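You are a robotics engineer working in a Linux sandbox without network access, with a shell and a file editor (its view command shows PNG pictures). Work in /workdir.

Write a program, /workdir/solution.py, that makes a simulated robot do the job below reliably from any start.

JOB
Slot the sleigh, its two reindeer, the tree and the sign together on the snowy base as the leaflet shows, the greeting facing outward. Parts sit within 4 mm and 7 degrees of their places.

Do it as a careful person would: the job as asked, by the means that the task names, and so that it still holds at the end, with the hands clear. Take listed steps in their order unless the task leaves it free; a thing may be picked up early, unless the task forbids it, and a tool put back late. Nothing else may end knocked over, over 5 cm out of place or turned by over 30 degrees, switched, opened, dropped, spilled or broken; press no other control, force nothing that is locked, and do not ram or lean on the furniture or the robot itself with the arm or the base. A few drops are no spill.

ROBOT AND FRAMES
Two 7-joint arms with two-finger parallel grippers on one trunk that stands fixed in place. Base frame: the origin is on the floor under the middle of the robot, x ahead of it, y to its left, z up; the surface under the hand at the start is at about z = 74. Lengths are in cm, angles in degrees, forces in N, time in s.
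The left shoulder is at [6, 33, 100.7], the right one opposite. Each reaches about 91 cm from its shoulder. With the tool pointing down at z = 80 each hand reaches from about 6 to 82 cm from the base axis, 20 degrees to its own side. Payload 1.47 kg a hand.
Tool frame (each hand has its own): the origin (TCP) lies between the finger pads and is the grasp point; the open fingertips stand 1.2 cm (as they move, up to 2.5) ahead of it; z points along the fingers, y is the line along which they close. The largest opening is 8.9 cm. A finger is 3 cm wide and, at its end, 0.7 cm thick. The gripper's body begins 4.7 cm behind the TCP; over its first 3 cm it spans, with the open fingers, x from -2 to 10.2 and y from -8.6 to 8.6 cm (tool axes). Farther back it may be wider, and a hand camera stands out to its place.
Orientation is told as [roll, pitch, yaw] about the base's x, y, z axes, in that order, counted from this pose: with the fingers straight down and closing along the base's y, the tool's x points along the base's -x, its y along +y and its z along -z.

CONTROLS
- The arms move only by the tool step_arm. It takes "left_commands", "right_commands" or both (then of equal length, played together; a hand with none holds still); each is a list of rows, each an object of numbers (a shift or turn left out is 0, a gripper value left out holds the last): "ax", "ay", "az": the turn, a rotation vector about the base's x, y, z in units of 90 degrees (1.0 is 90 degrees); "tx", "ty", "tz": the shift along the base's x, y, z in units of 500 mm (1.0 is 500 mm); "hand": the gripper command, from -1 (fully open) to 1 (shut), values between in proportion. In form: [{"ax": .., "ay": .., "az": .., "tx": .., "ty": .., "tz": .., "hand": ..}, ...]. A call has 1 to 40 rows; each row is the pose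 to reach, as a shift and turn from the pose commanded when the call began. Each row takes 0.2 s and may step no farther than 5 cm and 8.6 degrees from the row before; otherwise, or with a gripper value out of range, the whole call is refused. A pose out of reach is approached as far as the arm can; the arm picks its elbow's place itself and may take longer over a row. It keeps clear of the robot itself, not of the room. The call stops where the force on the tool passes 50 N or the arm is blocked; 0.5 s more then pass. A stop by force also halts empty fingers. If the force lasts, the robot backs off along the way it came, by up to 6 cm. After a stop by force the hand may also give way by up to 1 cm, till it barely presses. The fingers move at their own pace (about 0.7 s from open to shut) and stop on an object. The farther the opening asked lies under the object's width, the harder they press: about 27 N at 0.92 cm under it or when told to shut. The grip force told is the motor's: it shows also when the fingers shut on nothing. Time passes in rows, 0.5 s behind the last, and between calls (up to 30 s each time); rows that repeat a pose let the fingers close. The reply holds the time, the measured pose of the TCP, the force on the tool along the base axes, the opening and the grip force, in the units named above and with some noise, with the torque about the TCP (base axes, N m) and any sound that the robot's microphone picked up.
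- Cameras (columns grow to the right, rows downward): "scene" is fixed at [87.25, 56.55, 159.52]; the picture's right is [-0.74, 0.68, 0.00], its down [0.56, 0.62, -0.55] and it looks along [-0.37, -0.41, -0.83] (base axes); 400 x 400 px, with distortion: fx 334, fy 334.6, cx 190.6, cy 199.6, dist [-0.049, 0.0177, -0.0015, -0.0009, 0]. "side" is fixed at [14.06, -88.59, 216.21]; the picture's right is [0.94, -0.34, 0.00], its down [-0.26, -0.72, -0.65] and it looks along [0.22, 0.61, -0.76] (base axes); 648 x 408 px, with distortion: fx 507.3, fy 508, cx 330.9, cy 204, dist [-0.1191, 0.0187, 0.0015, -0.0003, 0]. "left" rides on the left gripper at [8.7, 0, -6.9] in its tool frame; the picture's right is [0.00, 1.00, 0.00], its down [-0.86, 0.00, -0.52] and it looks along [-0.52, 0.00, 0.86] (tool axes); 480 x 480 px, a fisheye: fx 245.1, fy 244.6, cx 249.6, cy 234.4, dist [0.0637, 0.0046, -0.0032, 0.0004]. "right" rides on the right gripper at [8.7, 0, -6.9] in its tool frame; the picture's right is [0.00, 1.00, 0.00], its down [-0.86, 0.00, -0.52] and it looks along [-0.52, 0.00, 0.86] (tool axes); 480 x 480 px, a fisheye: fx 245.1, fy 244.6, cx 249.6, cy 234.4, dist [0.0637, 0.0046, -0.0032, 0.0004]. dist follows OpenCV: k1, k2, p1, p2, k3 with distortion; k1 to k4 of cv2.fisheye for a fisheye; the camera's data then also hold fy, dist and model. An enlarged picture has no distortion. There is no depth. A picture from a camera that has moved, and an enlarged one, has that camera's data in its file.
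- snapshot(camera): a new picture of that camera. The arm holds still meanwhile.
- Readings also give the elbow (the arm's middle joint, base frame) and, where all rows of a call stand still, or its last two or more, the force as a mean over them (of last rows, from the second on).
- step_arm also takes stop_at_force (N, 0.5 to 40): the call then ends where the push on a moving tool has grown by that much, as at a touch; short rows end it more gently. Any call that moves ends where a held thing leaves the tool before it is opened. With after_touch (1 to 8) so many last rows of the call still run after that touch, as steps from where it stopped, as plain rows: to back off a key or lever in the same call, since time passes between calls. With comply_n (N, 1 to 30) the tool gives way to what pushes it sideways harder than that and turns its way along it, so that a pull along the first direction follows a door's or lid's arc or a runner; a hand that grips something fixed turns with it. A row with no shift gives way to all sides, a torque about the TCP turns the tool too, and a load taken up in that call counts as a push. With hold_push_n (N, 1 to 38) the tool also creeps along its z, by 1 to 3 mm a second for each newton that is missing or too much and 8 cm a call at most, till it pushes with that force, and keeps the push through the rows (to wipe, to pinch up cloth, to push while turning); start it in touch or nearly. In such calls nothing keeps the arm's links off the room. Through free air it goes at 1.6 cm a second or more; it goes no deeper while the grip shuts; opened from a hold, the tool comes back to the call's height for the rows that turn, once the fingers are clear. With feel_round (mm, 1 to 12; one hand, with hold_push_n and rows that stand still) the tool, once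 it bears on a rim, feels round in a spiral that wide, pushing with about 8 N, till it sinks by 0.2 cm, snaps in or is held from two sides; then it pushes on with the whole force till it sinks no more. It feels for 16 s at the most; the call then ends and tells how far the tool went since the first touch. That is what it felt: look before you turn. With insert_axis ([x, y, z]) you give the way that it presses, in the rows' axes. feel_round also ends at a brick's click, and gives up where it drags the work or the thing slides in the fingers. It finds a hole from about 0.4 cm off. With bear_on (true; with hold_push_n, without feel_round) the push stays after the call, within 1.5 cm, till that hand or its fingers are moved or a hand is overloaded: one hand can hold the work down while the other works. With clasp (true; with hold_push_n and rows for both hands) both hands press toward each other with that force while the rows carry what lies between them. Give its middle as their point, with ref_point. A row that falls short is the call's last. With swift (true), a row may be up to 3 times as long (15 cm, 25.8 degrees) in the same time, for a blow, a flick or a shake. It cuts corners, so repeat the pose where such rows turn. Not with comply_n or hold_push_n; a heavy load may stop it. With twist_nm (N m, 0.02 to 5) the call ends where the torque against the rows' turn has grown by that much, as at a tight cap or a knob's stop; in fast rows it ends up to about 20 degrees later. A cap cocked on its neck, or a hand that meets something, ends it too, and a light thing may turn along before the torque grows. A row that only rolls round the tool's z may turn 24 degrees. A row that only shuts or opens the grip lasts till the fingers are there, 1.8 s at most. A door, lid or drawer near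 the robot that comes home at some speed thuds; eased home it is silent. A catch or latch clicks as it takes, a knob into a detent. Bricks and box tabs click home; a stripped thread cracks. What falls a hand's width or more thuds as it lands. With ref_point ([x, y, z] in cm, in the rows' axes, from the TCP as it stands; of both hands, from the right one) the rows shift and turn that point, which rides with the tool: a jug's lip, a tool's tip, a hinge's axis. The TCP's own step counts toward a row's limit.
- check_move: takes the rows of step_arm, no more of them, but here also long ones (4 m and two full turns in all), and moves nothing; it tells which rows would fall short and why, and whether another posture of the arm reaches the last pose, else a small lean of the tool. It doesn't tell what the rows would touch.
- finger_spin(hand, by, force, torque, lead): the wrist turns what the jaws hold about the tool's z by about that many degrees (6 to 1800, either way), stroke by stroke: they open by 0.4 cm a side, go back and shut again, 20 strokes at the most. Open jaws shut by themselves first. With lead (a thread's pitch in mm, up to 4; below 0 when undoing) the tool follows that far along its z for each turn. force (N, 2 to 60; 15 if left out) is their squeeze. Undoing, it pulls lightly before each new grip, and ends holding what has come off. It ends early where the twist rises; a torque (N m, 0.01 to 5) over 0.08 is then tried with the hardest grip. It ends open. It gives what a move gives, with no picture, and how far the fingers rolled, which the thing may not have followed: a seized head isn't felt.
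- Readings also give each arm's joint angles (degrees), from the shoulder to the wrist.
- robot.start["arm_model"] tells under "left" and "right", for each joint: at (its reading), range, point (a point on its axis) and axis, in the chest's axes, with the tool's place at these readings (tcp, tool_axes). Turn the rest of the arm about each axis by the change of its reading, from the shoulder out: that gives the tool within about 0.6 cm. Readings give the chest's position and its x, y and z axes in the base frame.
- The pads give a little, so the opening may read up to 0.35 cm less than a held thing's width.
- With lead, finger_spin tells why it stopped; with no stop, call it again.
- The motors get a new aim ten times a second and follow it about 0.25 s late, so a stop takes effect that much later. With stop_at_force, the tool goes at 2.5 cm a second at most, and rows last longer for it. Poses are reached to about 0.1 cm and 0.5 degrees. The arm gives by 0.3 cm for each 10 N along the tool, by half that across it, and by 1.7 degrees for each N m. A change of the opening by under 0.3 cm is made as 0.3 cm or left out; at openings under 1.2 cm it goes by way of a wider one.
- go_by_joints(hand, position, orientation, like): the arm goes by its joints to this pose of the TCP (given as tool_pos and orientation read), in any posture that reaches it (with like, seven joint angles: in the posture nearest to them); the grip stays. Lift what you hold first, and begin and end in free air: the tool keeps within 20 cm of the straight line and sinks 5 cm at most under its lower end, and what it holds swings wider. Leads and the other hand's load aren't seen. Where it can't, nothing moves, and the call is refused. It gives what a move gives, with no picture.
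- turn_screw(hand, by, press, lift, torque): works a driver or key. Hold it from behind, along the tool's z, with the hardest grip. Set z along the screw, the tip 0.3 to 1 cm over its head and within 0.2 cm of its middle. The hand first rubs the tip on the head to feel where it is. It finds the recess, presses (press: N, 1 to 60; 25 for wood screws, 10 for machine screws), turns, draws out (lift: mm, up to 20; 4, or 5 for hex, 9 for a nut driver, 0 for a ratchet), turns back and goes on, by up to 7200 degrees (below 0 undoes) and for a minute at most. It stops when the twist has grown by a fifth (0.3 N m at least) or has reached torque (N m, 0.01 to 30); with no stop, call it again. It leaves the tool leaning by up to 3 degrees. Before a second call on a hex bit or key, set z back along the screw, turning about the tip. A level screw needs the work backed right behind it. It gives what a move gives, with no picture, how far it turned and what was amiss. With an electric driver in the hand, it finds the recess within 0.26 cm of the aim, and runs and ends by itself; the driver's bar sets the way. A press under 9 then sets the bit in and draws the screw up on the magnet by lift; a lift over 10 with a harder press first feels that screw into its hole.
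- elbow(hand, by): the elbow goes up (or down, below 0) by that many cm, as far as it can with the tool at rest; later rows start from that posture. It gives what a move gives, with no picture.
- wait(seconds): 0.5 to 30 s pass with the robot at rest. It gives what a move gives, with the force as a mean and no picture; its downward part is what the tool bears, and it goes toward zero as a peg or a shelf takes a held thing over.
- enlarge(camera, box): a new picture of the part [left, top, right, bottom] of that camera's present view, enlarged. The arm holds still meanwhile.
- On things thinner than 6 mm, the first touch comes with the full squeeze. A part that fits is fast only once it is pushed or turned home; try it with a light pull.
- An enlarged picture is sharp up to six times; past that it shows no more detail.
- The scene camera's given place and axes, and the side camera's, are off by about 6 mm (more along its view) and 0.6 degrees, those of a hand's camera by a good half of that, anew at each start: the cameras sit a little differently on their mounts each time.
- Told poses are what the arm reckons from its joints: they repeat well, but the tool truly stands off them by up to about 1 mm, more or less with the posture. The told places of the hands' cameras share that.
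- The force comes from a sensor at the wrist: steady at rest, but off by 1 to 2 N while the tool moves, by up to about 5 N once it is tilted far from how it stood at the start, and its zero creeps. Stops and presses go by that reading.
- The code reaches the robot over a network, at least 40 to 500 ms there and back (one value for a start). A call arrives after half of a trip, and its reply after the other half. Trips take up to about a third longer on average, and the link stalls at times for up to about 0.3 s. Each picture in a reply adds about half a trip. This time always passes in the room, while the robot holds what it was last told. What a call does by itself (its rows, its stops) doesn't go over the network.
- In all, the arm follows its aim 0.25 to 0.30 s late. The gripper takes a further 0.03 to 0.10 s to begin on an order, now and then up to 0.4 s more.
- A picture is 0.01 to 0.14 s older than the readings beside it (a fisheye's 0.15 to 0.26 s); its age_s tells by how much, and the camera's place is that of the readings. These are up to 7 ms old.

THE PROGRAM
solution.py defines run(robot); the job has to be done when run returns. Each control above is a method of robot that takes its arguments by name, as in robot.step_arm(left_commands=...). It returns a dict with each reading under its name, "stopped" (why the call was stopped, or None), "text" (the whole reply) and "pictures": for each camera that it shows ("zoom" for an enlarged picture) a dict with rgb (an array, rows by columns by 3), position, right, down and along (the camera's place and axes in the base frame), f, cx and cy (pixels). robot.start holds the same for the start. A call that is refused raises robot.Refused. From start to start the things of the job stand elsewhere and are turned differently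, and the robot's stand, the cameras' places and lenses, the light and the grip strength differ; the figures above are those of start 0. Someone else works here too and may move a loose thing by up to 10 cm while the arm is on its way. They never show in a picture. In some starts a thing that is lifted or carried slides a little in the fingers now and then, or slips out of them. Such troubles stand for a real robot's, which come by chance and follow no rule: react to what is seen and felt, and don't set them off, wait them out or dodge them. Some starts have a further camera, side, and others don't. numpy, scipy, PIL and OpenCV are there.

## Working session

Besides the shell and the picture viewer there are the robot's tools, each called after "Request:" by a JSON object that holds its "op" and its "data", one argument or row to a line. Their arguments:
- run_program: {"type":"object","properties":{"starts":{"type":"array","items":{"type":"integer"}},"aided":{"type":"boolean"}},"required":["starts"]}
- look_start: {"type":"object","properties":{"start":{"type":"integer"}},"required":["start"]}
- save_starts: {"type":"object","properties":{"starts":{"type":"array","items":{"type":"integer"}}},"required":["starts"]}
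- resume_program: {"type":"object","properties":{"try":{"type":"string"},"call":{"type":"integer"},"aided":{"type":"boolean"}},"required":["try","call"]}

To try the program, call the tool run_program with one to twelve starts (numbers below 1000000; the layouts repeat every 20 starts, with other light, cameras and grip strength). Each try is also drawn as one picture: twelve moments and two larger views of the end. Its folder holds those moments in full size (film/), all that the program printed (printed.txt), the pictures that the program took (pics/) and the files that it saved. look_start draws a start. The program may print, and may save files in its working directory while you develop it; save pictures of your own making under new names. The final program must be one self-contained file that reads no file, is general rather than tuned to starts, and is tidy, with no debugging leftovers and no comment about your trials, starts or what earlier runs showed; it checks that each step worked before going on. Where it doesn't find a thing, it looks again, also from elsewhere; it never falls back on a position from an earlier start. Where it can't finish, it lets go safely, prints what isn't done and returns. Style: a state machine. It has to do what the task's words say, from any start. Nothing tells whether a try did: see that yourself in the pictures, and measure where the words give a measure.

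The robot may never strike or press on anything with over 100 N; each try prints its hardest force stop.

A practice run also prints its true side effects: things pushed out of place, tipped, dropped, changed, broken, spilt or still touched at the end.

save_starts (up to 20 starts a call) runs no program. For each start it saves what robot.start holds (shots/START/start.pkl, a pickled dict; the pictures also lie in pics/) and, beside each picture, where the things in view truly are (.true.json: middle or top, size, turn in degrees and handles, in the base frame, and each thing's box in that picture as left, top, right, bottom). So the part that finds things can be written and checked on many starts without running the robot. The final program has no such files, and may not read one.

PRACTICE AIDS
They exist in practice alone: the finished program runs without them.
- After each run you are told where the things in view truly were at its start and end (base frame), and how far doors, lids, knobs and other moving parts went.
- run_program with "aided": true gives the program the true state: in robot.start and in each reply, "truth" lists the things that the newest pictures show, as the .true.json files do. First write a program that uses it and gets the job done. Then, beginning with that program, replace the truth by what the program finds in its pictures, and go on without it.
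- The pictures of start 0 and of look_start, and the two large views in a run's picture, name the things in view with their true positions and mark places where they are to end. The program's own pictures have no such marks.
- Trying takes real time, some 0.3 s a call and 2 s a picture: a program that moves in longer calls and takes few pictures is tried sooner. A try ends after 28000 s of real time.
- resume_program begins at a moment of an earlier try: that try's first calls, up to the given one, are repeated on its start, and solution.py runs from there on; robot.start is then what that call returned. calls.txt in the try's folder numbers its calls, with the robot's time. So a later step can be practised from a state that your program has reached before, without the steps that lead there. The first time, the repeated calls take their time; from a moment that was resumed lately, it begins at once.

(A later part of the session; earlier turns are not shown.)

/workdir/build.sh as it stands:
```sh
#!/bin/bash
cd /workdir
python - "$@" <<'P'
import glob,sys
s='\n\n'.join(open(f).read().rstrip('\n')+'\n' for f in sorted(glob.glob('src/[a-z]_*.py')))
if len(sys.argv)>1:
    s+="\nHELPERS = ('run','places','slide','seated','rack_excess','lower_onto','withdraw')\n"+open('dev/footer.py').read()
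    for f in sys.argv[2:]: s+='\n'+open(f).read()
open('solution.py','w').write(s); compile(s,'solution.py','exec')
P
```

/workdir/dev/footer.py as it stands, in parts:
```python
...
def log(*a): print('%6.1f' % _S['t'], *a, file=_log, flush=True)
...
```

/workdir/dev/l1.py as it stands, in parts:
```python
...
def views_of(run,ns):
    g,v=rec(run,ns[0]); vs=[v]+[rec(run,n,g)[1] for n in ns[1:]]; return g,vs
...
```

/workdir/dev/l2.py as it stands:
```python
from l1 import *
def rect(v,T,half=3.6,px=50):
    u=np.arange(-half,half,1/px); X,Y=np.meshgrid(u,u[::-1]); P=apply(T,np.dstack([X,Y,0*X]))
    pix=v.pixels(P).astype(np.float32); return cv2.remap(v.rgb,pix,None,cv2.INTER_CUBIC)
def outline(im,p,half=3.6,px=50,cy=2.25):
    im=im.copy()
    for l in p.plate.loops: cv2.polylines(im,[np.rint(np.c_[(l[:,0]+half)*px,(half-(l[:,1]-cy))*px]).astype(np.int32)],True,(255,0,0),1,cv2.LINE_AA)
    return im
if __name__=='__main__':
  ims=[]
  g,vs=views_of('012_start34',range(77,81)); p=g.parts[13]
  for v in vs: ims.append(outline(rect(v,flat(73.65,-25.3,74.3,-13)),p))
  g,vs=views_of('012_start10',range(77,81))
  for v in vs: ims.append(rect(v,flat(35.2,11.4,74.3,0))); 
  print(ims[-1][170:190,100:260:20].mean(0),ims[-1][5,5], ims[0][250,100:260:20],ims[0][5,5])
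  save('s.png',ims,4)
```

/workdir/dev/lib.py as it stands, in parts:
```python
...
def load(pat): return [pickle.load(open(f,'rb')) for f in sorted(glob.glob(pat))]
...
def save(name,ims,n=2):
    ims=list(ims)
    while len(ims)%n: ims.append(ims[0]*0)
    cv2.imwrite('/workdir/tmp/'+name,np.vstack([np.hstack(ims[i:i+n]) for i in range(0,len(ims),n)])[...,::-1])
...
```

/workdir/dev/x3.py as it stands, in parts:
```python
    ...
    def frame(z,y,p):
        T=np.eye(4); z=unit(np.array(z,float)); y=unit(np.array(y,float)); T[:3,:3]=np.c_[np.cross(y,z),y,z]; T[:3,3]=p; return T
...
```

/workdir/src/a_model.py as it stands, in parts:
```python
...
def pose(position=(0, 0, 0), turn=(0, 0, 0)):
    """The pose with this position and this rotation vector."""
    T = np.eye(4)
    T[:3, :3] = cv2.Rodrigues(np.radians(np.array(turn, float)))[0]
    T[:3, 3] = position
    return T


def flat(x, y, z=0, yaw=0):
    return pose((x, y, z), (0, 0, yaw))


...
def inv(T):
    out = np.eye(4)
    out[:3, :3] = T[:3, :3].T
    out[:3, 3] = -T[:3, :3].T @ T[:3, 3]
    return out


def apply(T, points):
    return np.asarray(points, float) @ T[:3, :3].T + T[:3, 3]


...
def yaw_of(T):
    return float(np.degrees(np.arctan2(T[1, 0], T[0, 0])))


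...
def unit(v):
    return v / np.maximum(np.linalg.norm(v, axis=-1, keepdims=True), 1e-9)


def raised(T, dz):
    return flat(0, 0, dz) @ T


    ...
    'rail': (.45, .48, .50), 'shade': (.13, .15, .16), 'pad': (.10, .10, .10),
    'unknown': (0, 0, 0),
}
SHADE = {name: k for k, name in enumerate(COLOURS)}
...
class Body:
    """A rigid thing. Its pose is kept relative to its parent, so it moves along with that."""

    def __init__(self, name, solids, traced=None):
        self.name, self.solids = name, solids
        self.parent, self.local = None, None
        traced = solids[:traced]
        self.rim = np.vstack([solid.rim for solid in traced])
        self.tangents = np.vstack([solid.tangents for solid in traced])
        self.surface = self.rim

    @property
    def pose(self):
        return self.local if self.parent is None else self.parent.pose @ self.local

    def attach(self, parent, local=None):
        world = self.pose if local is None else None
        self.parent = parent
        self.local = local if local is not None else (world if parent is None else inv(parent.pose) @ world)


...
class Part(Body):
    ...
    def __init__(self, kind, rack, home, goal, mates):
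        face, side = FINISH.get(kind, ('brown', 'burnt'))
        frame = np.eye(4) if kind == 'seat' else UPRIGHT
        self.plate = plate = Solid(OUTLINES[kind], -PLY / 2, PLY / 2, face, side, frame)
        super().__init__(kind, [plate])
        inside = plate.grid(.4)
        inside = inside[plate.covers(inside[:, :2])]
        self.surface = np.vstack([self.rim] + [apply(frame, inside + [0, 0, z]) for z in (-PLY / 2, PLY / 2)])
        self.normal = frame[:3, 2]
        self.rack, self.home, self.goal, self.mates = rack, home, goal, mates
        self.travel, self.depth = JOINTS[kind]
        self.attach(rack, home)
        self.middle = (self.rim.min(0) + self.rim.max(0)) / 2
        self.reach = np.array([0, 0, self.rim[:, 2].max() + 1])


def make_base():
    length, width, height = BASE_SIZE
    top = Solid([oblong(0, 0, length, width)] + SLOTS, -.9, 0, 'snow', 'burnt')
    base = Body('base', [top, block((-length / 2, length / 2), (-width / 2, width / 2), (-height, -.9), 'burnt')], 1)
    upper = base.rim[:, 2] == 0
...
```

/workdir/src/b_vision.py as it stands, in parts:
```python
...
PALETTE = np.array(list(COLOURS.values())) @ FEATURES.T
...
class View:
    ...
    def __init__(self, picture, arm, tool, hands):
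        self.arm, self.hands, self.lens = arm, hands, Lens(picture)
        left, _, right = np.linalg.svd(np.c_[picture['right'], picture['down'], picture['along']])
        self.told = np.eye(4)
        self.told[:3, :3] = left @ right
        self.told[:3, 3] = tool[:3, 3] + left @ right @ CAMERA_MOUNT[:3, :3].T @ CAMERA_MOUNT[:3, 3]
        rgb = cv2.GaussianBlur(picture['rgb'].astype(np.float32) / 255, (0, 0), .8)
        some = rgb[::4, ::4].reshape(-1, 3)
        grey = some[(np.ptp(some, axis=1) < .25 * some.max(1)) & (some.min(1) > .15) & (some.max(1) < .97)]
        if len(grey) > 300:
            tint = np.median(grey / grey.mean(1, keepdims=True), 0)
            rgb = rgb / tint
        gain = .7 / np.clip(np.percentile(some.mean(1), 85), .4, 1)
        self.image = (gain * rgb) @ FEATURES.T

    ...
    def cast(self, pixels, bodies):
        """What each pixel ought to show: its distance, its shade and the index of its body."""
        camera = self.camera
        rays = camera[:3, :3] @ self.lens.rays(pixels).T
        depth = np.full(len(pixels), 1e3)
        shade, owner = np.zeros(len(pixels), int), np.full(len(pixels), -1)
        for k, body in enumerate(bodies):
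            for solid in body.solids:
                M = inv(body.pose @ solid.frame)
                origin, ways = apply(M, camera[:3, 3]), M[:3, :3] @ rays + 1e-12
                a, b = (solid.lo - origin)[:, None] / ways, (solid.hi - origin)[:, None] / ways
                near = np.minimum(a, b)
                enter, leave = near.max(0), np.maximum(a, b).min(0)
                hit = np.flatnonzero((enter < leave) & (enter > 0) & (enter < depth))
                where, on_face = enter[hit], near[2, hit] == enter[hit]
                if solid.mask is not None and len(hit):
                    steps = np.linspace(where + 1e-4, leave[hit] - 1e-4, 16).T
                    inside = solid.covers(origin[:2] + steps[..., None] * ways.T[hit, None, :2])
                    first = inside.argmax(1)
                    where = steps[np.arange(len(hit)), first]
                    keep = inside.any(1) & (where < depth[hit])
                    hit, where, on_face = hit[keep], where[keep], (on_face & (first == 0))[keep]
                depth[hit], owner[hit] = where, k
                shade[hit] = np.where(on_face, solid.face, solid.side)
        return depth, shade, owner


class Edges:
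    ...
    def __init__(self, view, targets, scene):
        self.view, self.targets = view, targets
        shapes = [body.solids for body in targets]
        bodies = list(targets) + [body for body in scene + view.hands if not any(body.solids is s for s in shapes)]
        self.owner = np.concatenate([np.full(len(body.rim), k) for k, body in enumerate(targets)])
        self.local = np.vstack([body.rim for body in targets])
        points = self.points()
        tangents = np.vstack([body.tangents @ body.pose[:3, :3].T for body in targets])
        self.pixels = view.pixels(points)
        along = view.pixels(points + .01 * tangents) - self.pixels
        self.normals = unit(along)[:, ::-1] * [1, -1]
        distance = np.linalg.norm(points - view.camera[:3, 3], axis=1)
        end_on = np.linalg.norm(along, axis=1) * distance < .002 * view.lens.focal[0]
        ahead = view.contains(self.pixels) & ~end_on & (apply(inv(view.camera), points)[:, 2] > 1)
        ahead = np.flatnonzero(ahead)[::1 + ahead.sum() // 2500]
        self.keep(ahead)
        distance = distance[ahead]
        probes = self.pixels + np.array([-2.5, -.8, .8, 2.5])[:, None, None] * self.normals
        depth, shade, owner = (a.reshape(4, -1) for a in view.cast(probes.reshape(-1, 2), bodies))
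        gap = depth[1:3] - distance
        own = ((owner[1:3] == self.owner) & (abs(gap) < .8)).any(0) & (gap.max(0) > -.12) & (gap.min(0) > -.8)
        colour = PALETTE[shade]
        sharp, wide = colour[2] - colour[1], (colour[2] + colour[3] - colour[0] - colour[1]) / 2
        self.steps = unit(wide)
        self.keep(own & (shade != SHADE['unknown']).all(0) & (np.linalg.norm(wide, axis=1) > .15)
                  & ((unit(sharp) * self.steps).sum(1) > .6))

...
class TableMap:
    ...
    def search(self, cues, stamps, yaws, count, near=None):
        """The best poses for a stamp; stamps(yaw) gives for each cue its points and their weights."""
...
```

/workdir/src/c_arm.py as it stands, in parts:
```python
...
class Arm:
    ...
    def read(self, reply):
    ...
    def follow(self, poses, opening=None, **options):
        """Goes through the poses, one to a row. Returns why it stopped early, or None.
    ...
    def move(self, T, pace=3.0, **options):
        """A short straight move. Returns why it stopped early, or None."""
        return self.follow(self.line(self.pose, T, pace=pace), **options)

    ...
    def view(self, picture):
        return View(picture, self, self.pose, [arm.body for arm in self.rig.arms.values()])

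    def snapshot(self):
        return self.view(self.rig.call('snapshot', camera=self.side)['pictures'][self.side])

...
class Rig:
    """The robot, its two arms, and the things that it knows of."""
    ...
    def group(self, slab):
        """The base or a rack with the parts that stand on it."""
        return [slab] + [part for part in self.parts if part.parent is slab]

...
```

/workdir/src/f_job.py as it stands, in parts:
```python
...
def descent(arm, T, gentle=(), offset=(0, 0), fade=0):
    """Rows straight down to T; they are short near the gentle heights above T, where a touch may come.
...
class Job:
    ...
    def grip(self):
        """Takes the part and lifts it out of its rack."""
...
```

View /workdir/tmp/s.png

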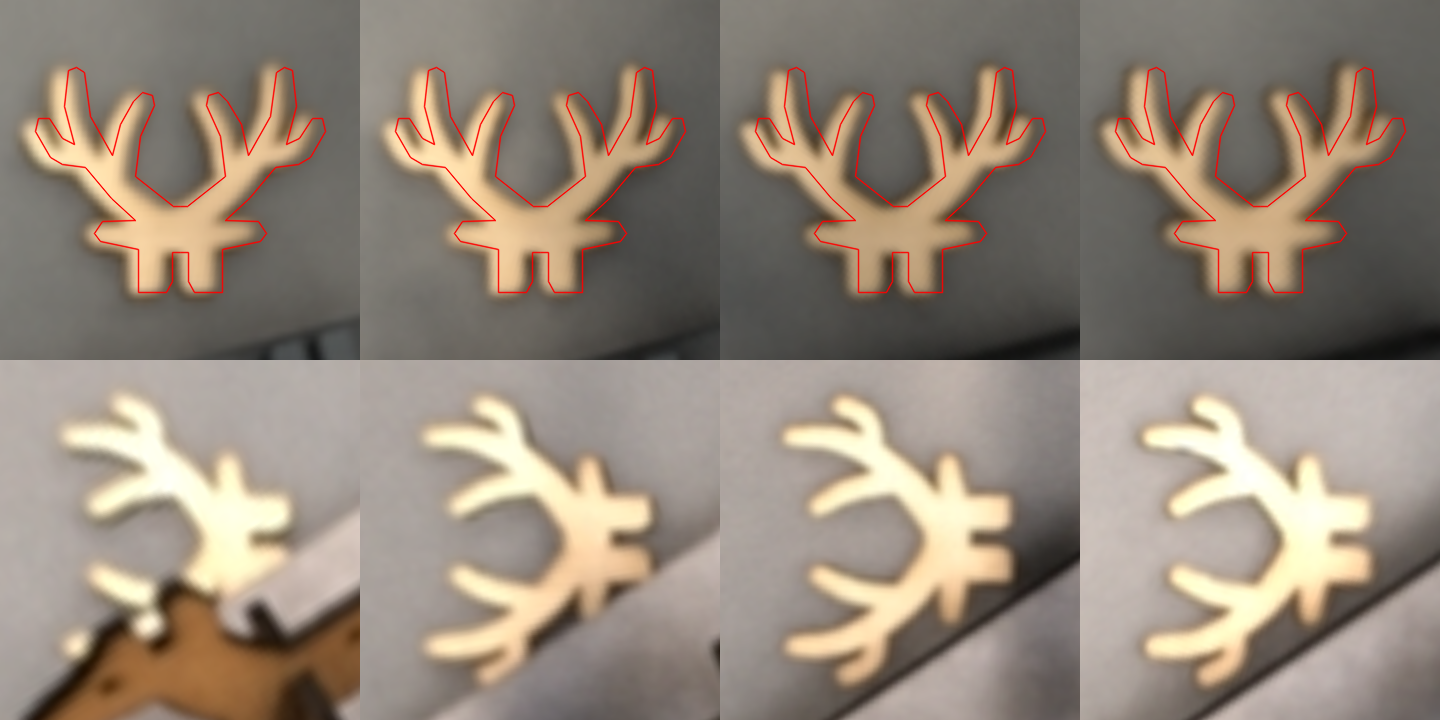

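```bash
cd /workdir/dev; export PYTHONDONTWRITEBYTECODE=1; cat > l3.py <<'P'
from l2 import *
from scipy.optimize import minimize
g,vs=views_of('012_start34',range(77,81)); p=g.parts[13]
def cue(T,px=50):
    out=[]
    for v in vs:
        im=rect(v,T,3.6,px).astype(np.float32); c=im[...,0]; out.append((c-np.percentile(c,30))/(np.percentile(c,96)-np.percentile(c,30)))
    return np.array(out)
def asym(x):
    c=cue(flat(73.65,-25.3,74.3+x[2],-13+x[1]*10)@flat(x[0],0),20).clip(0,1); m=c.mean(0); return ((m-m[:,::-1])**2).mean()+((c-m)**2).mean()
r=minimize(asym,[-.15,.2,0],method='Nelder-Mead',options=dict(initial_simplex=np.array([[-.15,.2,0],[0,.2,0],[-.15,.4,0],[-.15,.2,.1]]))); x=r.x; print(x)
T=flat(73.65,-25.3,74.3+x[2],-13+x[1]*10)@flat(x[0],0)
m=cue(T,120).mean(0); m=(m+m[:,::-1])/2
im=cv2.cvtColor((m.clip(0,1)*255).astype(np.uint8),cv2.COLOR_GRAY2RGB)
cs,_=cv2.findContours((m>.45).astype(np.uint8),cv2.RETR_EXTERNAL,cv2.CHAIN_APPROX_NONE); c=max(cs,key=len); a=cv2.approxPolyDP(c,3,True)[:,0]
q=np.c_[a[:,0]/120-3.6,3.6-a[:,1]/120]; lo=q[:,1].min(); print(lo,np.ptp(q,axis=0)); q[:,1]-=lo; print(' '.join('%.2f,%.2f'%tuple(k) for k in q if k[0]>-.05))
cv2.polylines(im,[a],True,(0,255,0),1); im=outline(im,p,3.6,120,-lo); save('s.png',[im],1)
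import json
for s in (0,):
  for t in json.load(open('/workdir/shots/3/pics/000_scene.true.json')): print(t['name'],t['size'])
P
python l3.py
```

```text
[-0.222  0.128  0.01 ]
-2.2416666666666667 [5.717 4.458]
0.07,0.78 0.16,0.70 0.19,0.27 0.28,0.08 0.51,0.00 0.75,0.05 0.82,0.22 0.82,0.70 0.87,0.82 0.98,0.90 1.44,1.02 1.58,1.14 1.57,1.24 1.47,1.33 1.03,1.38 0.99,1.43 1.02,1.52 1.47,1.94 1.87,2.43 1.98,2.48 2.29,2.52 2.54,2.65 2.70,2.83 2.84,3.12 2.84,3.35 2.76,3.43 2.64,3.43 2.52,3.36 2.32,3.02 2.23,2.99 2.19,3.03 2.31,3.75 2.29,4.22 2.23,4.38 2.15,4.45 2.06,4.46 1.91,4.34 1.80,3.53 1.58,3.01 1.43,2.83 1.32,2.88 1.18,3.35 0.89,3.83 0.73,3.95 0.65,3.95 0.55,3.88 0.52,3.72 0.80,3.02 0.90,2.30 0.77,2.12 0.30,1.78 0.11,1.69Traceback (most recent call last):
  File "/workdir/dev/l3.py", line 20, in <module>
    for t in json.load(open('/workdir/shots/3/pics/000_scene.true.json')): print(t['name'],t['size'])
                                                                                 ~^^^^^^^^
TypeError: string indices must be integers, not 'str'
```

View /workdir/tmp/s.png

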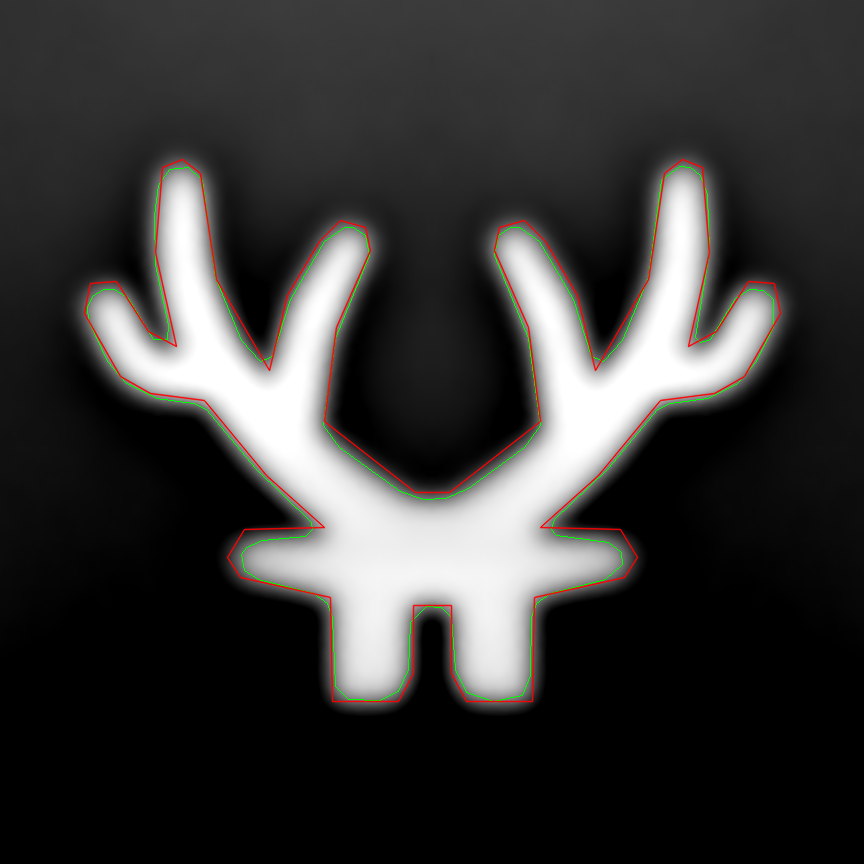

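```bash
cd /workdir; export PYTHONDONTWRITEBYTECODE=1; python - <<'P'
s=open('src/a_model.py').read()
s=s.replace("""    'unknown': (0, 0, 0),
}""","""    'unknown': (np.nan,) * 3,
}""")
s=s.replace('''        self.normal = frame[:3, 2]
''','''        self.normal = frame[:3, 2]
''')
s=s.replace('''            self.local = local if''','''            self.local = local if''')
s=s.replace('''    def attach(self, parent, local=None):''','''    @property
    def lighting(self):
        """How bright the faces and the sides are, against their listed colours."""
        return 1, 1

    def attach(self, parent, local=None):''')
s=s.replace('''        self.reach = np.array([0, 0, self.rim[:, 2].max() + 1])
''','''        self.reach = np.array([0, 0, self.rim[:, 2].max() + 1])

    @property
    def lighting(self):
        upward = abs(self.pose[2, :3] @ self.normal)
        return 1 + .75 * upward, 1 - .4 * upward
''')
open('src/a_model.py','w').write(s)
s=open('src/b_vision.py').read()
s=s.replace('''its distance, its shade and the index of its body''','''its distance, its colour and the index of its body''')
s=s.replace('''        shade, owner = np.zeros(len(pixels), int), np.full(len(pixels), -1)
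        for k, body in enumerate(bodies):
''','''        colour, owner = np.tile(PALETTE[SHADE['table']], (len(pixels), 1)), np.full(len(pixels), -1)
        for k, body in enumerate(bodies):
            face, side = body.lighting
''')
s=s.replace('''                shade[hit] = np.where(on_face, solid.face, solid.side)
        return depth, shade, owner''','''                colour[hit] = np.where(on_face[:, None], face * PALETTE[solid.face], side * PALETTE[solid.side])
        return depth, colour, owner''')
s=s.replace('''        depth, shade, owner = (a.reshape(4, -1) for a in view.cast(probes.reshape(-1, 2), bodies))
''','''        depth, colour, owner = (a.reshape(4, len(ahead), *a.shape[1:]) for a in view.cast(probes.reshape(-1, 2), bodies))
''')
s=s.replace('''        colour = PALETTE[shade]
''','')
s=s.replace('''own & (shade != SHADE['unknown']).all(0) & (np.linalg.norm(wide, axis=1) > .15)
                  & ((unit(sharp) * self.steps).sum(1) > .6))''','''own & (np.linalg.norm(wide, axis=1) > .15) & ((unit(sharp) * self.steps).sum(1) > .6))''')
s=s.replace('''        rgb = cv2.GaussianBlur(picture['rgb'].astype(np.float32) / 255, (0, 0), .8)
''','''        rgb = cv2.GaussianBlur(picture['rgb'].astype(np.float32) / 255, (0, 0), .8)
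        clipped = rgb[..., :1] > .96
''')
s=s.replace('''        gain = .7 /''','''        yellow = (rgb[..., 1:2] - rgb[..., 2:] - .04).clip(0, .15) * clipped
        rgb = rgb + yellow * np.float32([2.5, .7, 0])
        gain = .7 /''')
open('src/b_vision.py','w').write(s)
P
cd dev; python l1.py; python - <<'P'
import re,glob,collections,numpy as np
np.set_printoptions(precision=2,suppress=True,linewidth=200)
R=collections.defaultdict(list)
for f in glob.glob('/workdir/runs/012_*/log.txt'):
    st=None
    for l in open(f):
        m=re.match(r"\s*[\d.]+ ([A-Z_]+) \(",l)
        if m and m.group(1)!='TRUE': st=m.group(1)
        m=re.search(r'TRUE ([a-z ]+) \[([^\]]*)\] \[[^\]]*\] \S+ (\d+)',l)
        if m and st=='RELEASE':
            e=np.array(m.group(2).split(),float)
            if abs(e).max()<1: R[m.group(1)].append(np.r_[e,int(m.group(3))])
for k,v in R.items(): v=np.array(v); print(k,len(v),'sd',v.std(0),'max',abs(v[:,:3]).max(0),v[:,3].min(),v[:,3].max(),'y',np.sort(abs(v[:,1]))[-6:])
P
```

```text
wall 23 sd [0.21 0.16 0.05 0.42] max [0.8 0.6 0.1] 89.0 91.0 y [0.1 0.1 0.1 0.2 0.3 0.6]
bearer 23 sd [0.08 0.11 0.04 0.  ] max [0.3 0.4 0.1] 90.0 90.0 y [0.1 0.1 0.1 0.1 0.1 0.4]
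seat 11 sd [0.13 0.07 0.2  4.02] max [0.3 0.2 0.6] 0.0 14.0 y [0.  0.1 0.1 0.1 0.1 0.2]
dashboard 8 sd [0.03 0.11 0.04 0.  ] max [0.1 0.3 0.1] 90.0 90.0 y [0.  0.  0.1 0.1 0.2 0.3]
leg 16 sd [0.06 0.13 0.05 0.9 ] max [0.1 0.5 0.1] 88.0 92.0 y [0.  0.  0.1 0.1 0.1 0.5]
body 8 sd [0.05 0.06 0.03 0.  ] max [0.1 0.1 0.1] 90.0 90.0 y [0.  0.  0.  0.1 0.1 0.1]
sign 6 sd [0.05 0.05 0.05 0.  ] max [0.1 0.1 0.1] 90.0 90.0 y [0.  0.  0.  0.  0.1 0.1]
backrest 9 sd [0.06 0.05 0.05 0.  ] max [0.1 0.1 0.1] 90.0 90.0 y [0.  0.  0.  0.  0.1 0.1]
antlers 7 sd [0.06 0.28 0.07 2.5 ] max [0.1 0.4 0.1] 87.0 93.0 y [0.  0.2 0.3 0.4 0.4 0.4]
short tree 6 sd [0.07 0.18 0.07 0.69] max [0.1 0.5 0.2] 89.0 91.0 y [0.  0.  0.  0.1 0.2 0.5]
tall tree 7 sd [0.07 0.06 0.1  0.  ] max [0.1 0.1 0.2] 90.0 90.0 y [0.  0.  0.  0.1 0.1 0.1]
star 7 sd [0.06 0.05 0.05 0.  ] max [0.1 0.1 0.1] 90.0 90.0 y [0.  0.  0.1 0.1 0.1 0.1]Traceback (most recent call last):
  File "/workdir/dev/l1.py", line 13, in <module>
    sil=[Silhouette(v,p,g.scene) for v in vs]; t1=time.time(); L=likely_poses(p,sil,6); print(run,p.name,len(crossings(sil)),'%.1f %.1f'%(t1-t,time.time()-t1))
         ~~~~~~~~~~^^^^^^^^^^^^^
  File "/workdir/src/b_vision.py", line 371, in __init__
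    depth, _, owner = (a.reshape(pixels.shape[:2]) for a in view.cast(pixels.reshape(-1, 2), bodies))
    ^^^^^^^^^^^^^^^
  File "/workdir/src/b_vision.py", line 371, in <genexpr>
    depth, _, owner = (a.reshape(pixels.shape[:2]) for a in view.cast(pixels.reshape(-1, 2), bodies))
                       ~~~~~~~~~^^^^^^^^^^^^^^^^^^
ValueError: cannot reshape array of size 172800 into shape (240,240)
```

View /workdir/tmp/s.png

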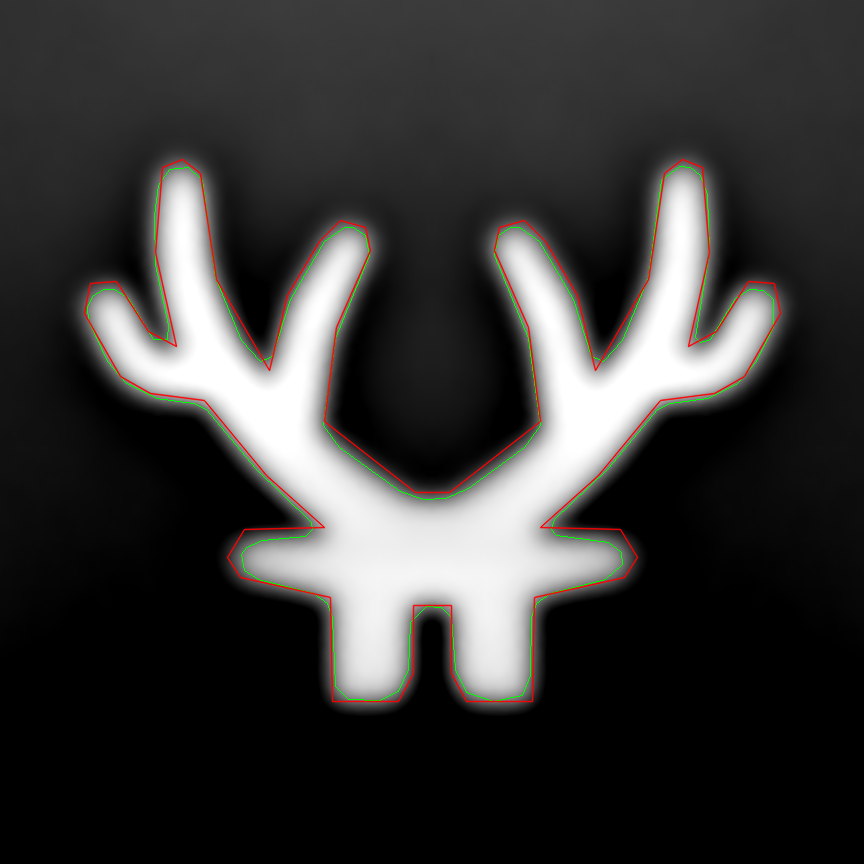

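```bash
cd /workdir; export PYTHONDONTWRITEBYTECODE=1; sed -i 's/        depth, _, owner = (a.reshape(pixels.shape\[:2\]) for a in view.cast(pixels.reshape(-1, 2), bodies))/        depth, owner = (a.reshape(pixels.shape[:2]) for a in view.cast(pixels.reshape(-1, 2), bodies)[::2])/' src/b_vision.py; cd dev; python l1.py | grep -A8 antlers; cat > e1.py <<'P'
from lib import *
for d in sorted(glob.glob('/workdir/runs/012_*')):
    for f in sorted(glob.glob(d+'/v*.pkl')):
        r=pickle.load(open(f,'rb'))
        if r['state']=='release' and r['part'] in (13,14) and r['truth']:
            th=r['truth']; b=[t for t in th if 'base' in t['name']]
            if not b: continue
            B=flat(*b[0]['centre'][:2],75.6,yaw_of(r['bodies'][0][1]))
            print(d[-7:],r['part'],'base moved',(inv(r['bodies'][0][1])@B)[:2,3].round(1),[(t['name'][-9:],apply(inv(B),t['centre']).round(1).tolist(),t['tilt']) for t in th if ('antler' in t['name'] or 'body' in t['name']) and t['centre'][2]>80.5])
P
python e1.py
```

```text
012_start34 antlers 17 0.2 2.2
   2.74 [ 0.005  0.15  -0.032  1.596  0.824  1.296] share 0.94 1456 [ 73.412 -25.309  74.188] tilt 1 up [ 0.2   0.98 -0.01] low 74.01
   2.73 [-0.057 -0.161 -0.022 -3.615  1.012  2.317] share 0.94 1461 [ 73.413 -25.309  74.191] tilt 0 up [ 0.2   0.98 -0.01] low 74.02
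   true ([35.7, 13.0, 84.3], 90, [82.0, 86.5])
012_start10 antlers 8 0.2 2.5
   0.71 [ 0.018  0.04   0.058  3.604  0.441 -5.074] share 0.47 603 [35.987  9.189 74.196] tilt 4 up [-0.3  -0.95  0.04] low 73.91
   0.71 [-0.028 -0.107  0.122  2.798  2.851 -3.894] share 0.48 599 [35.989  9.186 74.06 ] tilt 2 up [-0.3  -0.95 -0.03] low 73.78
   0.67 [ 0.005 -0.206  0.097 -0.555  0.165 -0.636] share 0.49 595 [35.989  9.223 73.906] tilt 11 up [-0.3  -0.94 -0.15] low 73.15
   0.63 [ 0.005 -0.119  0.077 -5.154 -2.058  3.382] share 0.49 613 [35.909  9.222 73.85 ] tilt 15 up [-0.31 -0.94 -0.11] low 72.90
   0.62 [-0.024 -0.284  0.158 -6.279  1.889  1.11 ] share 0.50 603 [35.984  9.195 74.222] tilt 5 up [-0.3  -0.95  0.07] low 73.88
   0.61 [ 0.067  0.031  0.063 -7.152 -1.934 -1.05 ] share 0.45 629 [35.663  9.353 73.232] tilt 32 up [-0.38 -0.89 -0.25] low 71.47
   true ([35.2, 11.4, 74.1], 0, [74.0, 74.3])
start10 13 base moved [0.  0.1] [('deer body', [13.2, -3.1, 5.4], 90)]
start10 14 base moved [0.1 0. ] [('deer body', [13.2, -3.1, 5.4], 90)]
start20 13 base moved [-0.  0.] [('deer body', [13.5, -3.1, 5.5], 90), ('ler piece', [16.0, -3.0, 8.6], 87)]
start20 14 base moved [0. 0.] [('deer body', [13.5, -3.1, 5.5], 90), ('ler piece', [16.1, -3.0, 8.6], 87)]
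start23 13 base moved [-0.1 -0. ] [('deer body', [13.4, -3.0, 5.5], 90), ('ler piece', [16.0, -2.9, 8.6], 87)]
start23 14 base moved [-0.  -0.1] [('deer body', [13.5, -2.9, 5.5], 90), ('ler piece', [16.1, -2.9, 8.6], 87)]
start24 13 base moved [-0.  0.] [('deer body', [13.5, -3.0, 5.5], 90), ('ler piece', [16.1, -3.0, 8.6], 93)]
start26 13 base moved [-0.  -0.1] [('deer body', [13.5, -3.0, 5.5], 90), ('ler piece', [16.1, -3.0, 8.6], 93)]
start26 14 base moved [-0. -0.] [('deer body', [13.5, -3.1, 5.5], 90), ('ler piece', [16.0, -3.1, 8.6], 93)]
start28 13 base moved [0.1 0. ] [('deer body', [13.5, -3.0, 5.5], 90), ('ler piece', [16.0, -3.0, 8.6], 93)]
start28 14 base moved [0.1 0. ] [('deer body', [13.5, -3.0, 5.5], 90), ('ler piece', [15.9, -3.0, 8.6], 93)]
start32 13 base moved [ 0. -0.] [('deer body', [13.2, -3.0, 5.5], 90), ('ler piece', [15.6, -3.1, 8.7], 90)]
start34 13 base moved [0.  0.1] [('deer body', [13.3, -3.1, 5.5], 90), ('ler piece', [15.6, -3.1, 8.7], 90), ('deer body', [14.6, 3.1, 5.4], 90)]
```

View /workdir/tmp/s.png

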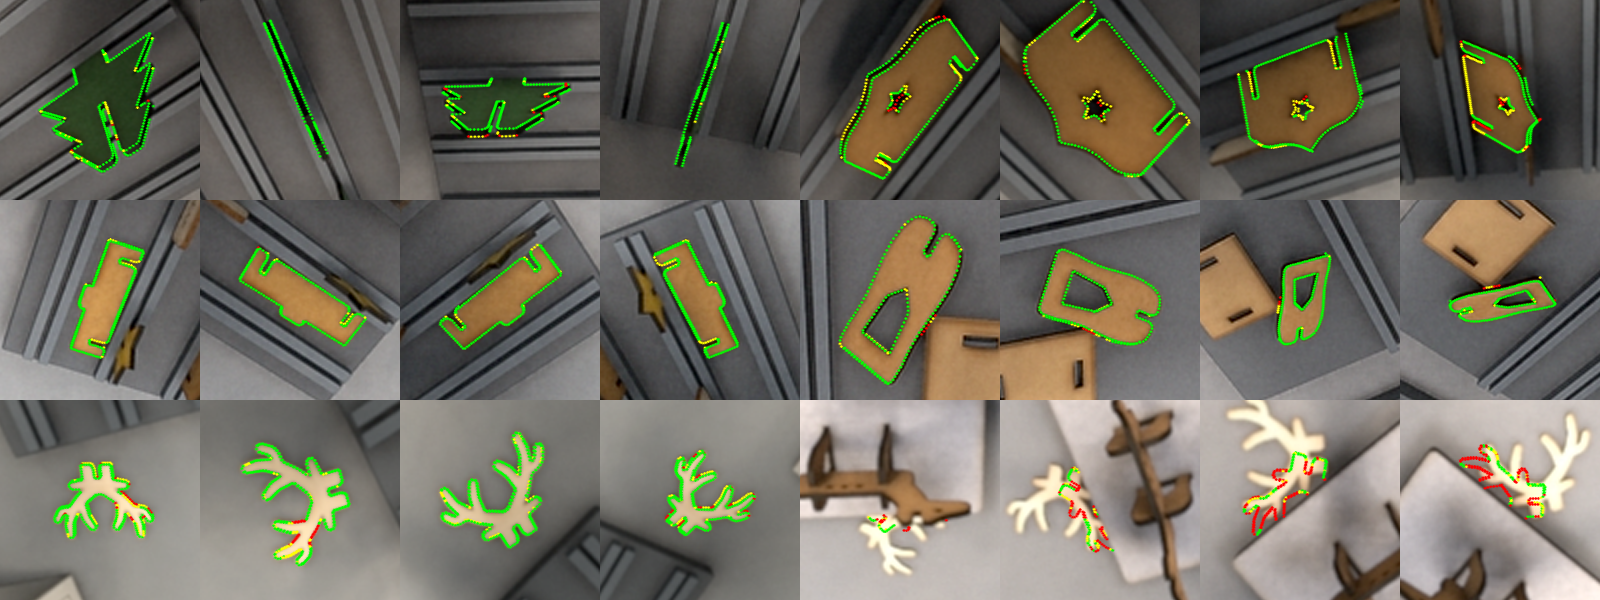

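```bash
cd /workdir; grep -hiE "sound|click|heard" runs/012_*/log.txt | sed 's/.*\] \[/[/' | cut -c1-150 | sort | uniq -c | sort -rn | head; for s in 20 23 26 32 34; do echo "== $s"; awk "/AIM \('body', 11/,/CHOOSE/" runs/012_start$s/log.txt | grep -E "err|TRUE|fit.* (leg|body)" | cut -c1-170 | tail -6;  awk "/AIM \('antlers', 13/,/CHOOSE|SEEK/" runs/012_start$s/log.txt | grep -E "right|left" | cut -c1-170; done
```

```text
      1  978.1    left 17  [64.68 45.51 94.6 ] j7 47 w 0.0 F [-0.5 -0.2  1.3]  ['heard: thud', 'stopped in row 8 (left hand): the held thing left the tool; th
      1  877.3    right 7  [31.27  1.23 90.9 ] j7 -72 w 1.3 F [-0.5  0.2 -0.1]  ['heard: thud, thud, thud']
      1  790.8    right 32  [ 66.46 -25.21  92.84] j7 70 w 0.0 F [ 0.1  0.3 -0.3]  ['heard: thud, thud, thud', 'stopped in row 12 (right hand): the held thing
      1  503.5    right 26  [ 58.69 -12.88  91.64] j7 60 w 0.0 F [-0.3 -0.1 -0.3]  ['heard: thud', 'stopped in row 11 (right hand): the held thing left the to
      1  344.1    left 22  [49.85 39.38 92.95] j7 -54 w 0.0 F [-0.1 -0.1  0.3]  ['heard: thud', 'stopped in row 10 (left hand): the held thing left the tool; 
== 20
 627.6    fit [66] leg 1 x [-0.03] sp [0.14] share 0.99 172 sup [1.] 0.0s
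 632.0    right 18 {'stop_at_force': 7} [56.39  3.48 83.8 ] j7 55 w 0.32 F [1.6 0.4 0.1] err [ 0.8 -0.2  6.2] [-0.2 -0.2  0.1] ['stopped in row 16 (right hand): the force
 649.6    right 2 {'hold_push_n': 10, 'feel_round': 3, 'insert_axis': [0, 0, -1]} [56.58  3.57 83.16] j7 51 w 0.32 F [ 0.8 -1.2  9.5] err [ 1.9 -0.3  0. ] [-1.   0.8  2.7
 651.4    right 5 {'stop_at_force': 7} [56.57  3.49 83.17] j7 54 w 0.32 F [ 1.1 -1.5 11.9] err [ 2.7  0.2 -0.1] [ 0.1 -0.3 -0.1] 
 655.9    TRUE body [-0.  0.  0.] [55.4, 3.5, 81.0] -1.0 90 [78.4, 83.6] model 78.4 83.6
 655.9    fit [67] body 1 x [-0.03  0.01 -0.02  0.18 -0.66  0.49] sp [0.04 0.03 0.06 0.31 0.31 0.18] share 0.97 236 sup [0.96 0.99 0.97 0.99 0.99 0.99] 0.0s
 708.9    right 4  [57.88  3.43 88.98] j7 -32 w 0.29 F [ 0.3 -0.1  0.3] err [-0.4  0.1 25.6] [ 0.   0.1 -0.2] 
 713.6    right 17 {'stop_at_force': 7} [57.92  3.47 86.36] j7 -31 w 0.29 F [ 0.8 -0.7  4.1] err [-0.6  0.7 -0.9] [-0.   0.1 -0.3] 
 714.8    right 1  [57.87  3.36 86.15] j7 -32 w 1.27 F [0.2 0.  0.4]  
 717.2    right 8  [50.85  3.57 91.1 ] j7 -27 w 1.27 F [0.5 0.  0.8]  
== 23
 502.5    fit [61] body 1 x [-0.    0.   -0.06] sp [0.01 0.29 0.2 ] share 0.91 56 sup [0.94 0.21 0.89] 0.0s
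 502.5    fit [61] leg 1 x [2.1] sp [0.09] share 0.97 150 sup [0.99] 0.0s
 502.5    fit [61] leg 1 x [0.01] sp [0.14] share 0.99 159 sup [1.] 0.0s
 507.6    right 18 {'stop_at_force': 7} [ 64.59 -12.2   83.21] j7 -122 w 0.33 F [-1.6 -1.5  6.1] err [0.5 0.8 0.7] [0.  0.  0.2] 
 512.0    TRUE body [-0.  -0.   0.1] [63.8, -11.6, 81.0] -43.0 90 [78.4, 83.7] model 78.3 83.5
 512.0    fit [62] body 1 x [ 0.01  0.03 -0.02  0.5  -0.36  0.36] sp [0.03 0.02 0.04 0.28 0.48 0.23] share 0.98 247 sup [0.97 0.99 0.97 0.98 0.98 1.  ] 0.0s
 559.8    right 4  [ 65.55 -13.27  88.84] j7 -38 w 0.27 F [-0.4 -0.1 -0.2] err [ 0.1 -0.4 25.2] [-0.2  0.   0.1] 
 565.0    right 19 {'stop_at_force': 7} [ 65.6  -13.29  86.21] j7 -39 w 0.27 F [ 0.  -0.5  2.8] err [-0.4  0.3 -1.4] [-0.1  0.2  0.1] 
 566.1    right 1  [ 65.61 -13.28  86.13] j7 -39 w 1.29 F [ 0.2 -0.8  2.4]  
 568.6    right 8  [60.42 -8.51 91.01] j7 -31 w 1.29 F [ 0.  -0.3  0.1]  
== 26
 509.3    fit [63] body 1 x [ 0.02  0.09 -0.05] sp [0.01 0.28 0.17] share 0.98 56 sup [0.98 0.98 0.96] 0.0s
 509.3    fit [63] leg 1 x [0.16] sp [0.11] share 0.99 148 sup [1.] 0.0s
 509.3    fit [63] leg 1 x [-0.03] sp [0.13] share 0.99 159 sup [1.] 0.0s
 513.8    right 18 {'stop_at_force': 7} [41.19  7.69 83.16] j7 35 w 0.28 F [ 0.2 -0.5  3.4] err [-1.4 -0.2 -1.4] [-0.   0.2  0.1] 
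 517.1    TRUE body [ 0.  -0.1 -0. ] [41.9, 8.0, 81.0] -162.0 90 [78.4, 83.7] model 78.4 83.6
 517.1    fit [64] body 1 x [ 0.04 -0.04 -0.02 -0.41 -0.24 -0.12] sp [0.03 0.02 0.05 0.3  0.49 0.24] share 0.98 244 sup [0.97 0.99 0.97 0.98 0.97 0.99] 0.0s
 577.8    right 4  [39.62  7.11 88.99] j7 -54 w 0.28 F [ 0.   0.  -0.5] err [ 0.3 -0.3 25.5] [ 0.1 -0.1  0.1] 
 582.2    right 18 {'stop_at_force': 7} [39.67  7.22 86.27] j7 -55 w 0.28 F [-0.4 -0.5  3.4] err [-0.5  0.8 -1.5] [ 0.2 -0.1  0.1] 
 583.1    right 1  [39.63  7.11 86.07] j7 -55 w 1.27 F [ 0.  -0.1 -0.3]  
 585.3    right 8  [33.    5.01 91.12] j7 -52 w 1.27 F [ 0.2  0.  -0.1]  
== 32
 549.5    fit [65] body 1 x [ 0.02 -0.02 -0.02] sp [0.02 0.23 0.26] share 0.81 21 sup [0.78 0.68 0.81] 0.0s
 549.5    fit [65] leg 1 x [0.92] sp [0.7] share 1.00 64 sup [1.] 0.0s
 549.5    fit [65] leg 1 x [-0.18] sp [0.15] share 0.99 180 sup [1.] 0.0s
 554.6    right 19 {'stop_at_force': 7} [39.5  26.38 83.23] j7 -58 w 0.29 F [-0.3 -0.6  2.6] err [ 0.2  0.2 -0.4] [-0.1  0.  -0.2] 
 558.4    TRUE body [-0. -0. -0.] [39.8, 25.5, 81.0] 108.0 90 [78.4, 83.6] model 78.4 83.6
 558.4    fit [66] body 1 x [ 0.   -0.02 -0.03 -0.02 -0.51 -0.08] sp [0.03 0.03 0.06 0.28 0.28 0.16] share 0.94 233 sup [0.98 0.94 0.93 0.98 0.99 0.98] 0.0s
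 584.8    right 4  [38.98 27.83 89.04] j7 29 w 0.29 F [-0.3 -0.2 -0.4] err [-0.3  0.4 26. ] [ 0.1 -0.  -0.1] 
 590.1    right 20 {'stop_at_force': 7} [39.05 27.82 86.29] j7 28 w 0.29 F [-0.3 -0.1  2. ] err [ 0.3  0.3 -1.5] [ 0.2 -0.  -0.1] 
 591.3    right 1  [39.01 27.79 86.12] j7 28 w 1.27 F [-0.1 -0.4 -0.4]  
 593.7    right 8  [41.21 21.1  91.07] j7 21 w 1.27 F [-0.4 -0.2 -0.4]  
== 34
 623.4    fit [64] leg 1 x [-0.17] sp [0.15] share 0.93 180 sup [0.86] 0.0s
 628.3    right 19 {'stop_at_force': 7} [36.94 12.11 83.56] j7 -76 w 0.29 F [-0.2  0.   1.2] err [ 0.2 -0.7  3.2] [0.1 0.2 0.1] ['stopped in row 17 (right hand): the forc
 645.8    right 2 {'hold_push_n': 10, 'feel_round': 3, 'insert_axis': [0, 0, -1]} [36.77 12.19 83.38] j7 -74 w 0.29 F [-0.7  0.1  7.7] err [ 1.9 -0.3  1.4] [ 0.   0.3 -0.
 647.9    right 6 {'stop_at_force': 7} [36.73 12.28 83.26] j7 -76 w 0.29 F [-1.8 -0.5 12.4] err [ 3.1 -1.2  0.2] [-0.2 -0.1  0.9] 
 652.4    TRUE body [-0.1  0.1 -0. ] [37.6, 11.5, 81.0] 143.0 90 [78.4, 83.6] model 78.4 83.6
 652.4    fit [65] body 1 x [-0.03 -0.04 -0.09  0.23 -0.71 -0.07] sp [0.04 0.03 0.06 0.34 0.31 0.18] share 0.95 229 sup [0.98 0.95 0.94 0.98 0.98 0.98] 0.0s
 762.7    right 4  [35.6  12.94 88.87] j7 13 w 0.29 F [ 0.3  0.6 -0.6] err [-0.5  0.1 25.3] [-0.1 -0.1 -0.1] 
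 767.5    right 17 {'stop_at_force': 7} [35.64 13.01 86.2 ] j7 14 w 0.29 F [0.3 0.5 2. ] err [ 0.3  0.4 -1.7] [-0.1 -0.2 -0.2] 
 768.8    right 1  [35.63 13.02 86.14] j7 14 w 1.3 F [0.  0.5 2.1]  
 771.3    right 8  [41.29  8.82 91.05] j7 4 w 1.3 F [ 0.4  0.2 -0.4]  
```

```bash
cd /workdir; export PYTHONDONTWRITEBYTECODE=1; awk '$2>574 && $2<586' runs/012_start26/calls.txt; head -3 runs/012_start26/calls.txt; cat > dev/x4.py <<'P'

def run(robot):
    robot.start['pictures']={s:robot.snapshot(camera=s)['pictures'][s] for s in ('left','right')}
    g=Rig(robot); a=g.arms['right']
    def show(tag):
        r=robot.snapshot(camera='scene'); th=r['truth']['things'] if isinstance(r['truth'],dict) else r['truth']
        B=flat(*[t for t in th if 'base' in t['name']][0]['centre'][:2],75.6,-162)
        print(tag,a.pose[:3,3],a.force,[(t['name'][-9:],apply(inv(B),t['centre']).round(2).tolist(),t['tilt'],t['foot_top_z']) for t in th if any(k in t['name'] for k in('antler','deer')) and abs(apply(inv(B),t['centre'])[1]+3)<1])
    show('hover'); T=raised(a.pose,-2.55)
    a.follow(descent(a,raised(T,.2),[1.6,.8])); show('0.2 above')
    a.follow([T,T]); show('home')
    a.grip(1.3); show('open')
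    robot.wait(seconds=3); show('wait')
    a.move(raised(T,5),pace=1); show('up')
    robot.wait(seconds=20); show('wait')
    a.move(T,pace=1); a.grip(0); show('regrip'); a.follow([raised(T,-.3)]*3); show('pushed'); a.follow([T]*3); show('back'); a.grip(1.3); show('open'); a.move(raised(T,5),pace=1); show('up')
    a.move(T,pace=1); a.grip(0); show('regrip'); a.follow([raised(T,-.3)]*3); show('pushed'); a.grip(1.3); show('open'); a.move(raised(T,5),pace=1); show('up')
P
./build.sh dev dev/x4.py
```

```text
263 576.1 s step_arm
264 576.2 s enlarge
265 577.8 s step_arm
266 577.8 s enlarge
267 582.2 s step_arm
268 583.1 s step_arm
269 585.3 s step_arm
270 585.3 s enlarge
1 6.0 s step_arm
2 10.6 s step_arm
3 14.6 s step_arm
```

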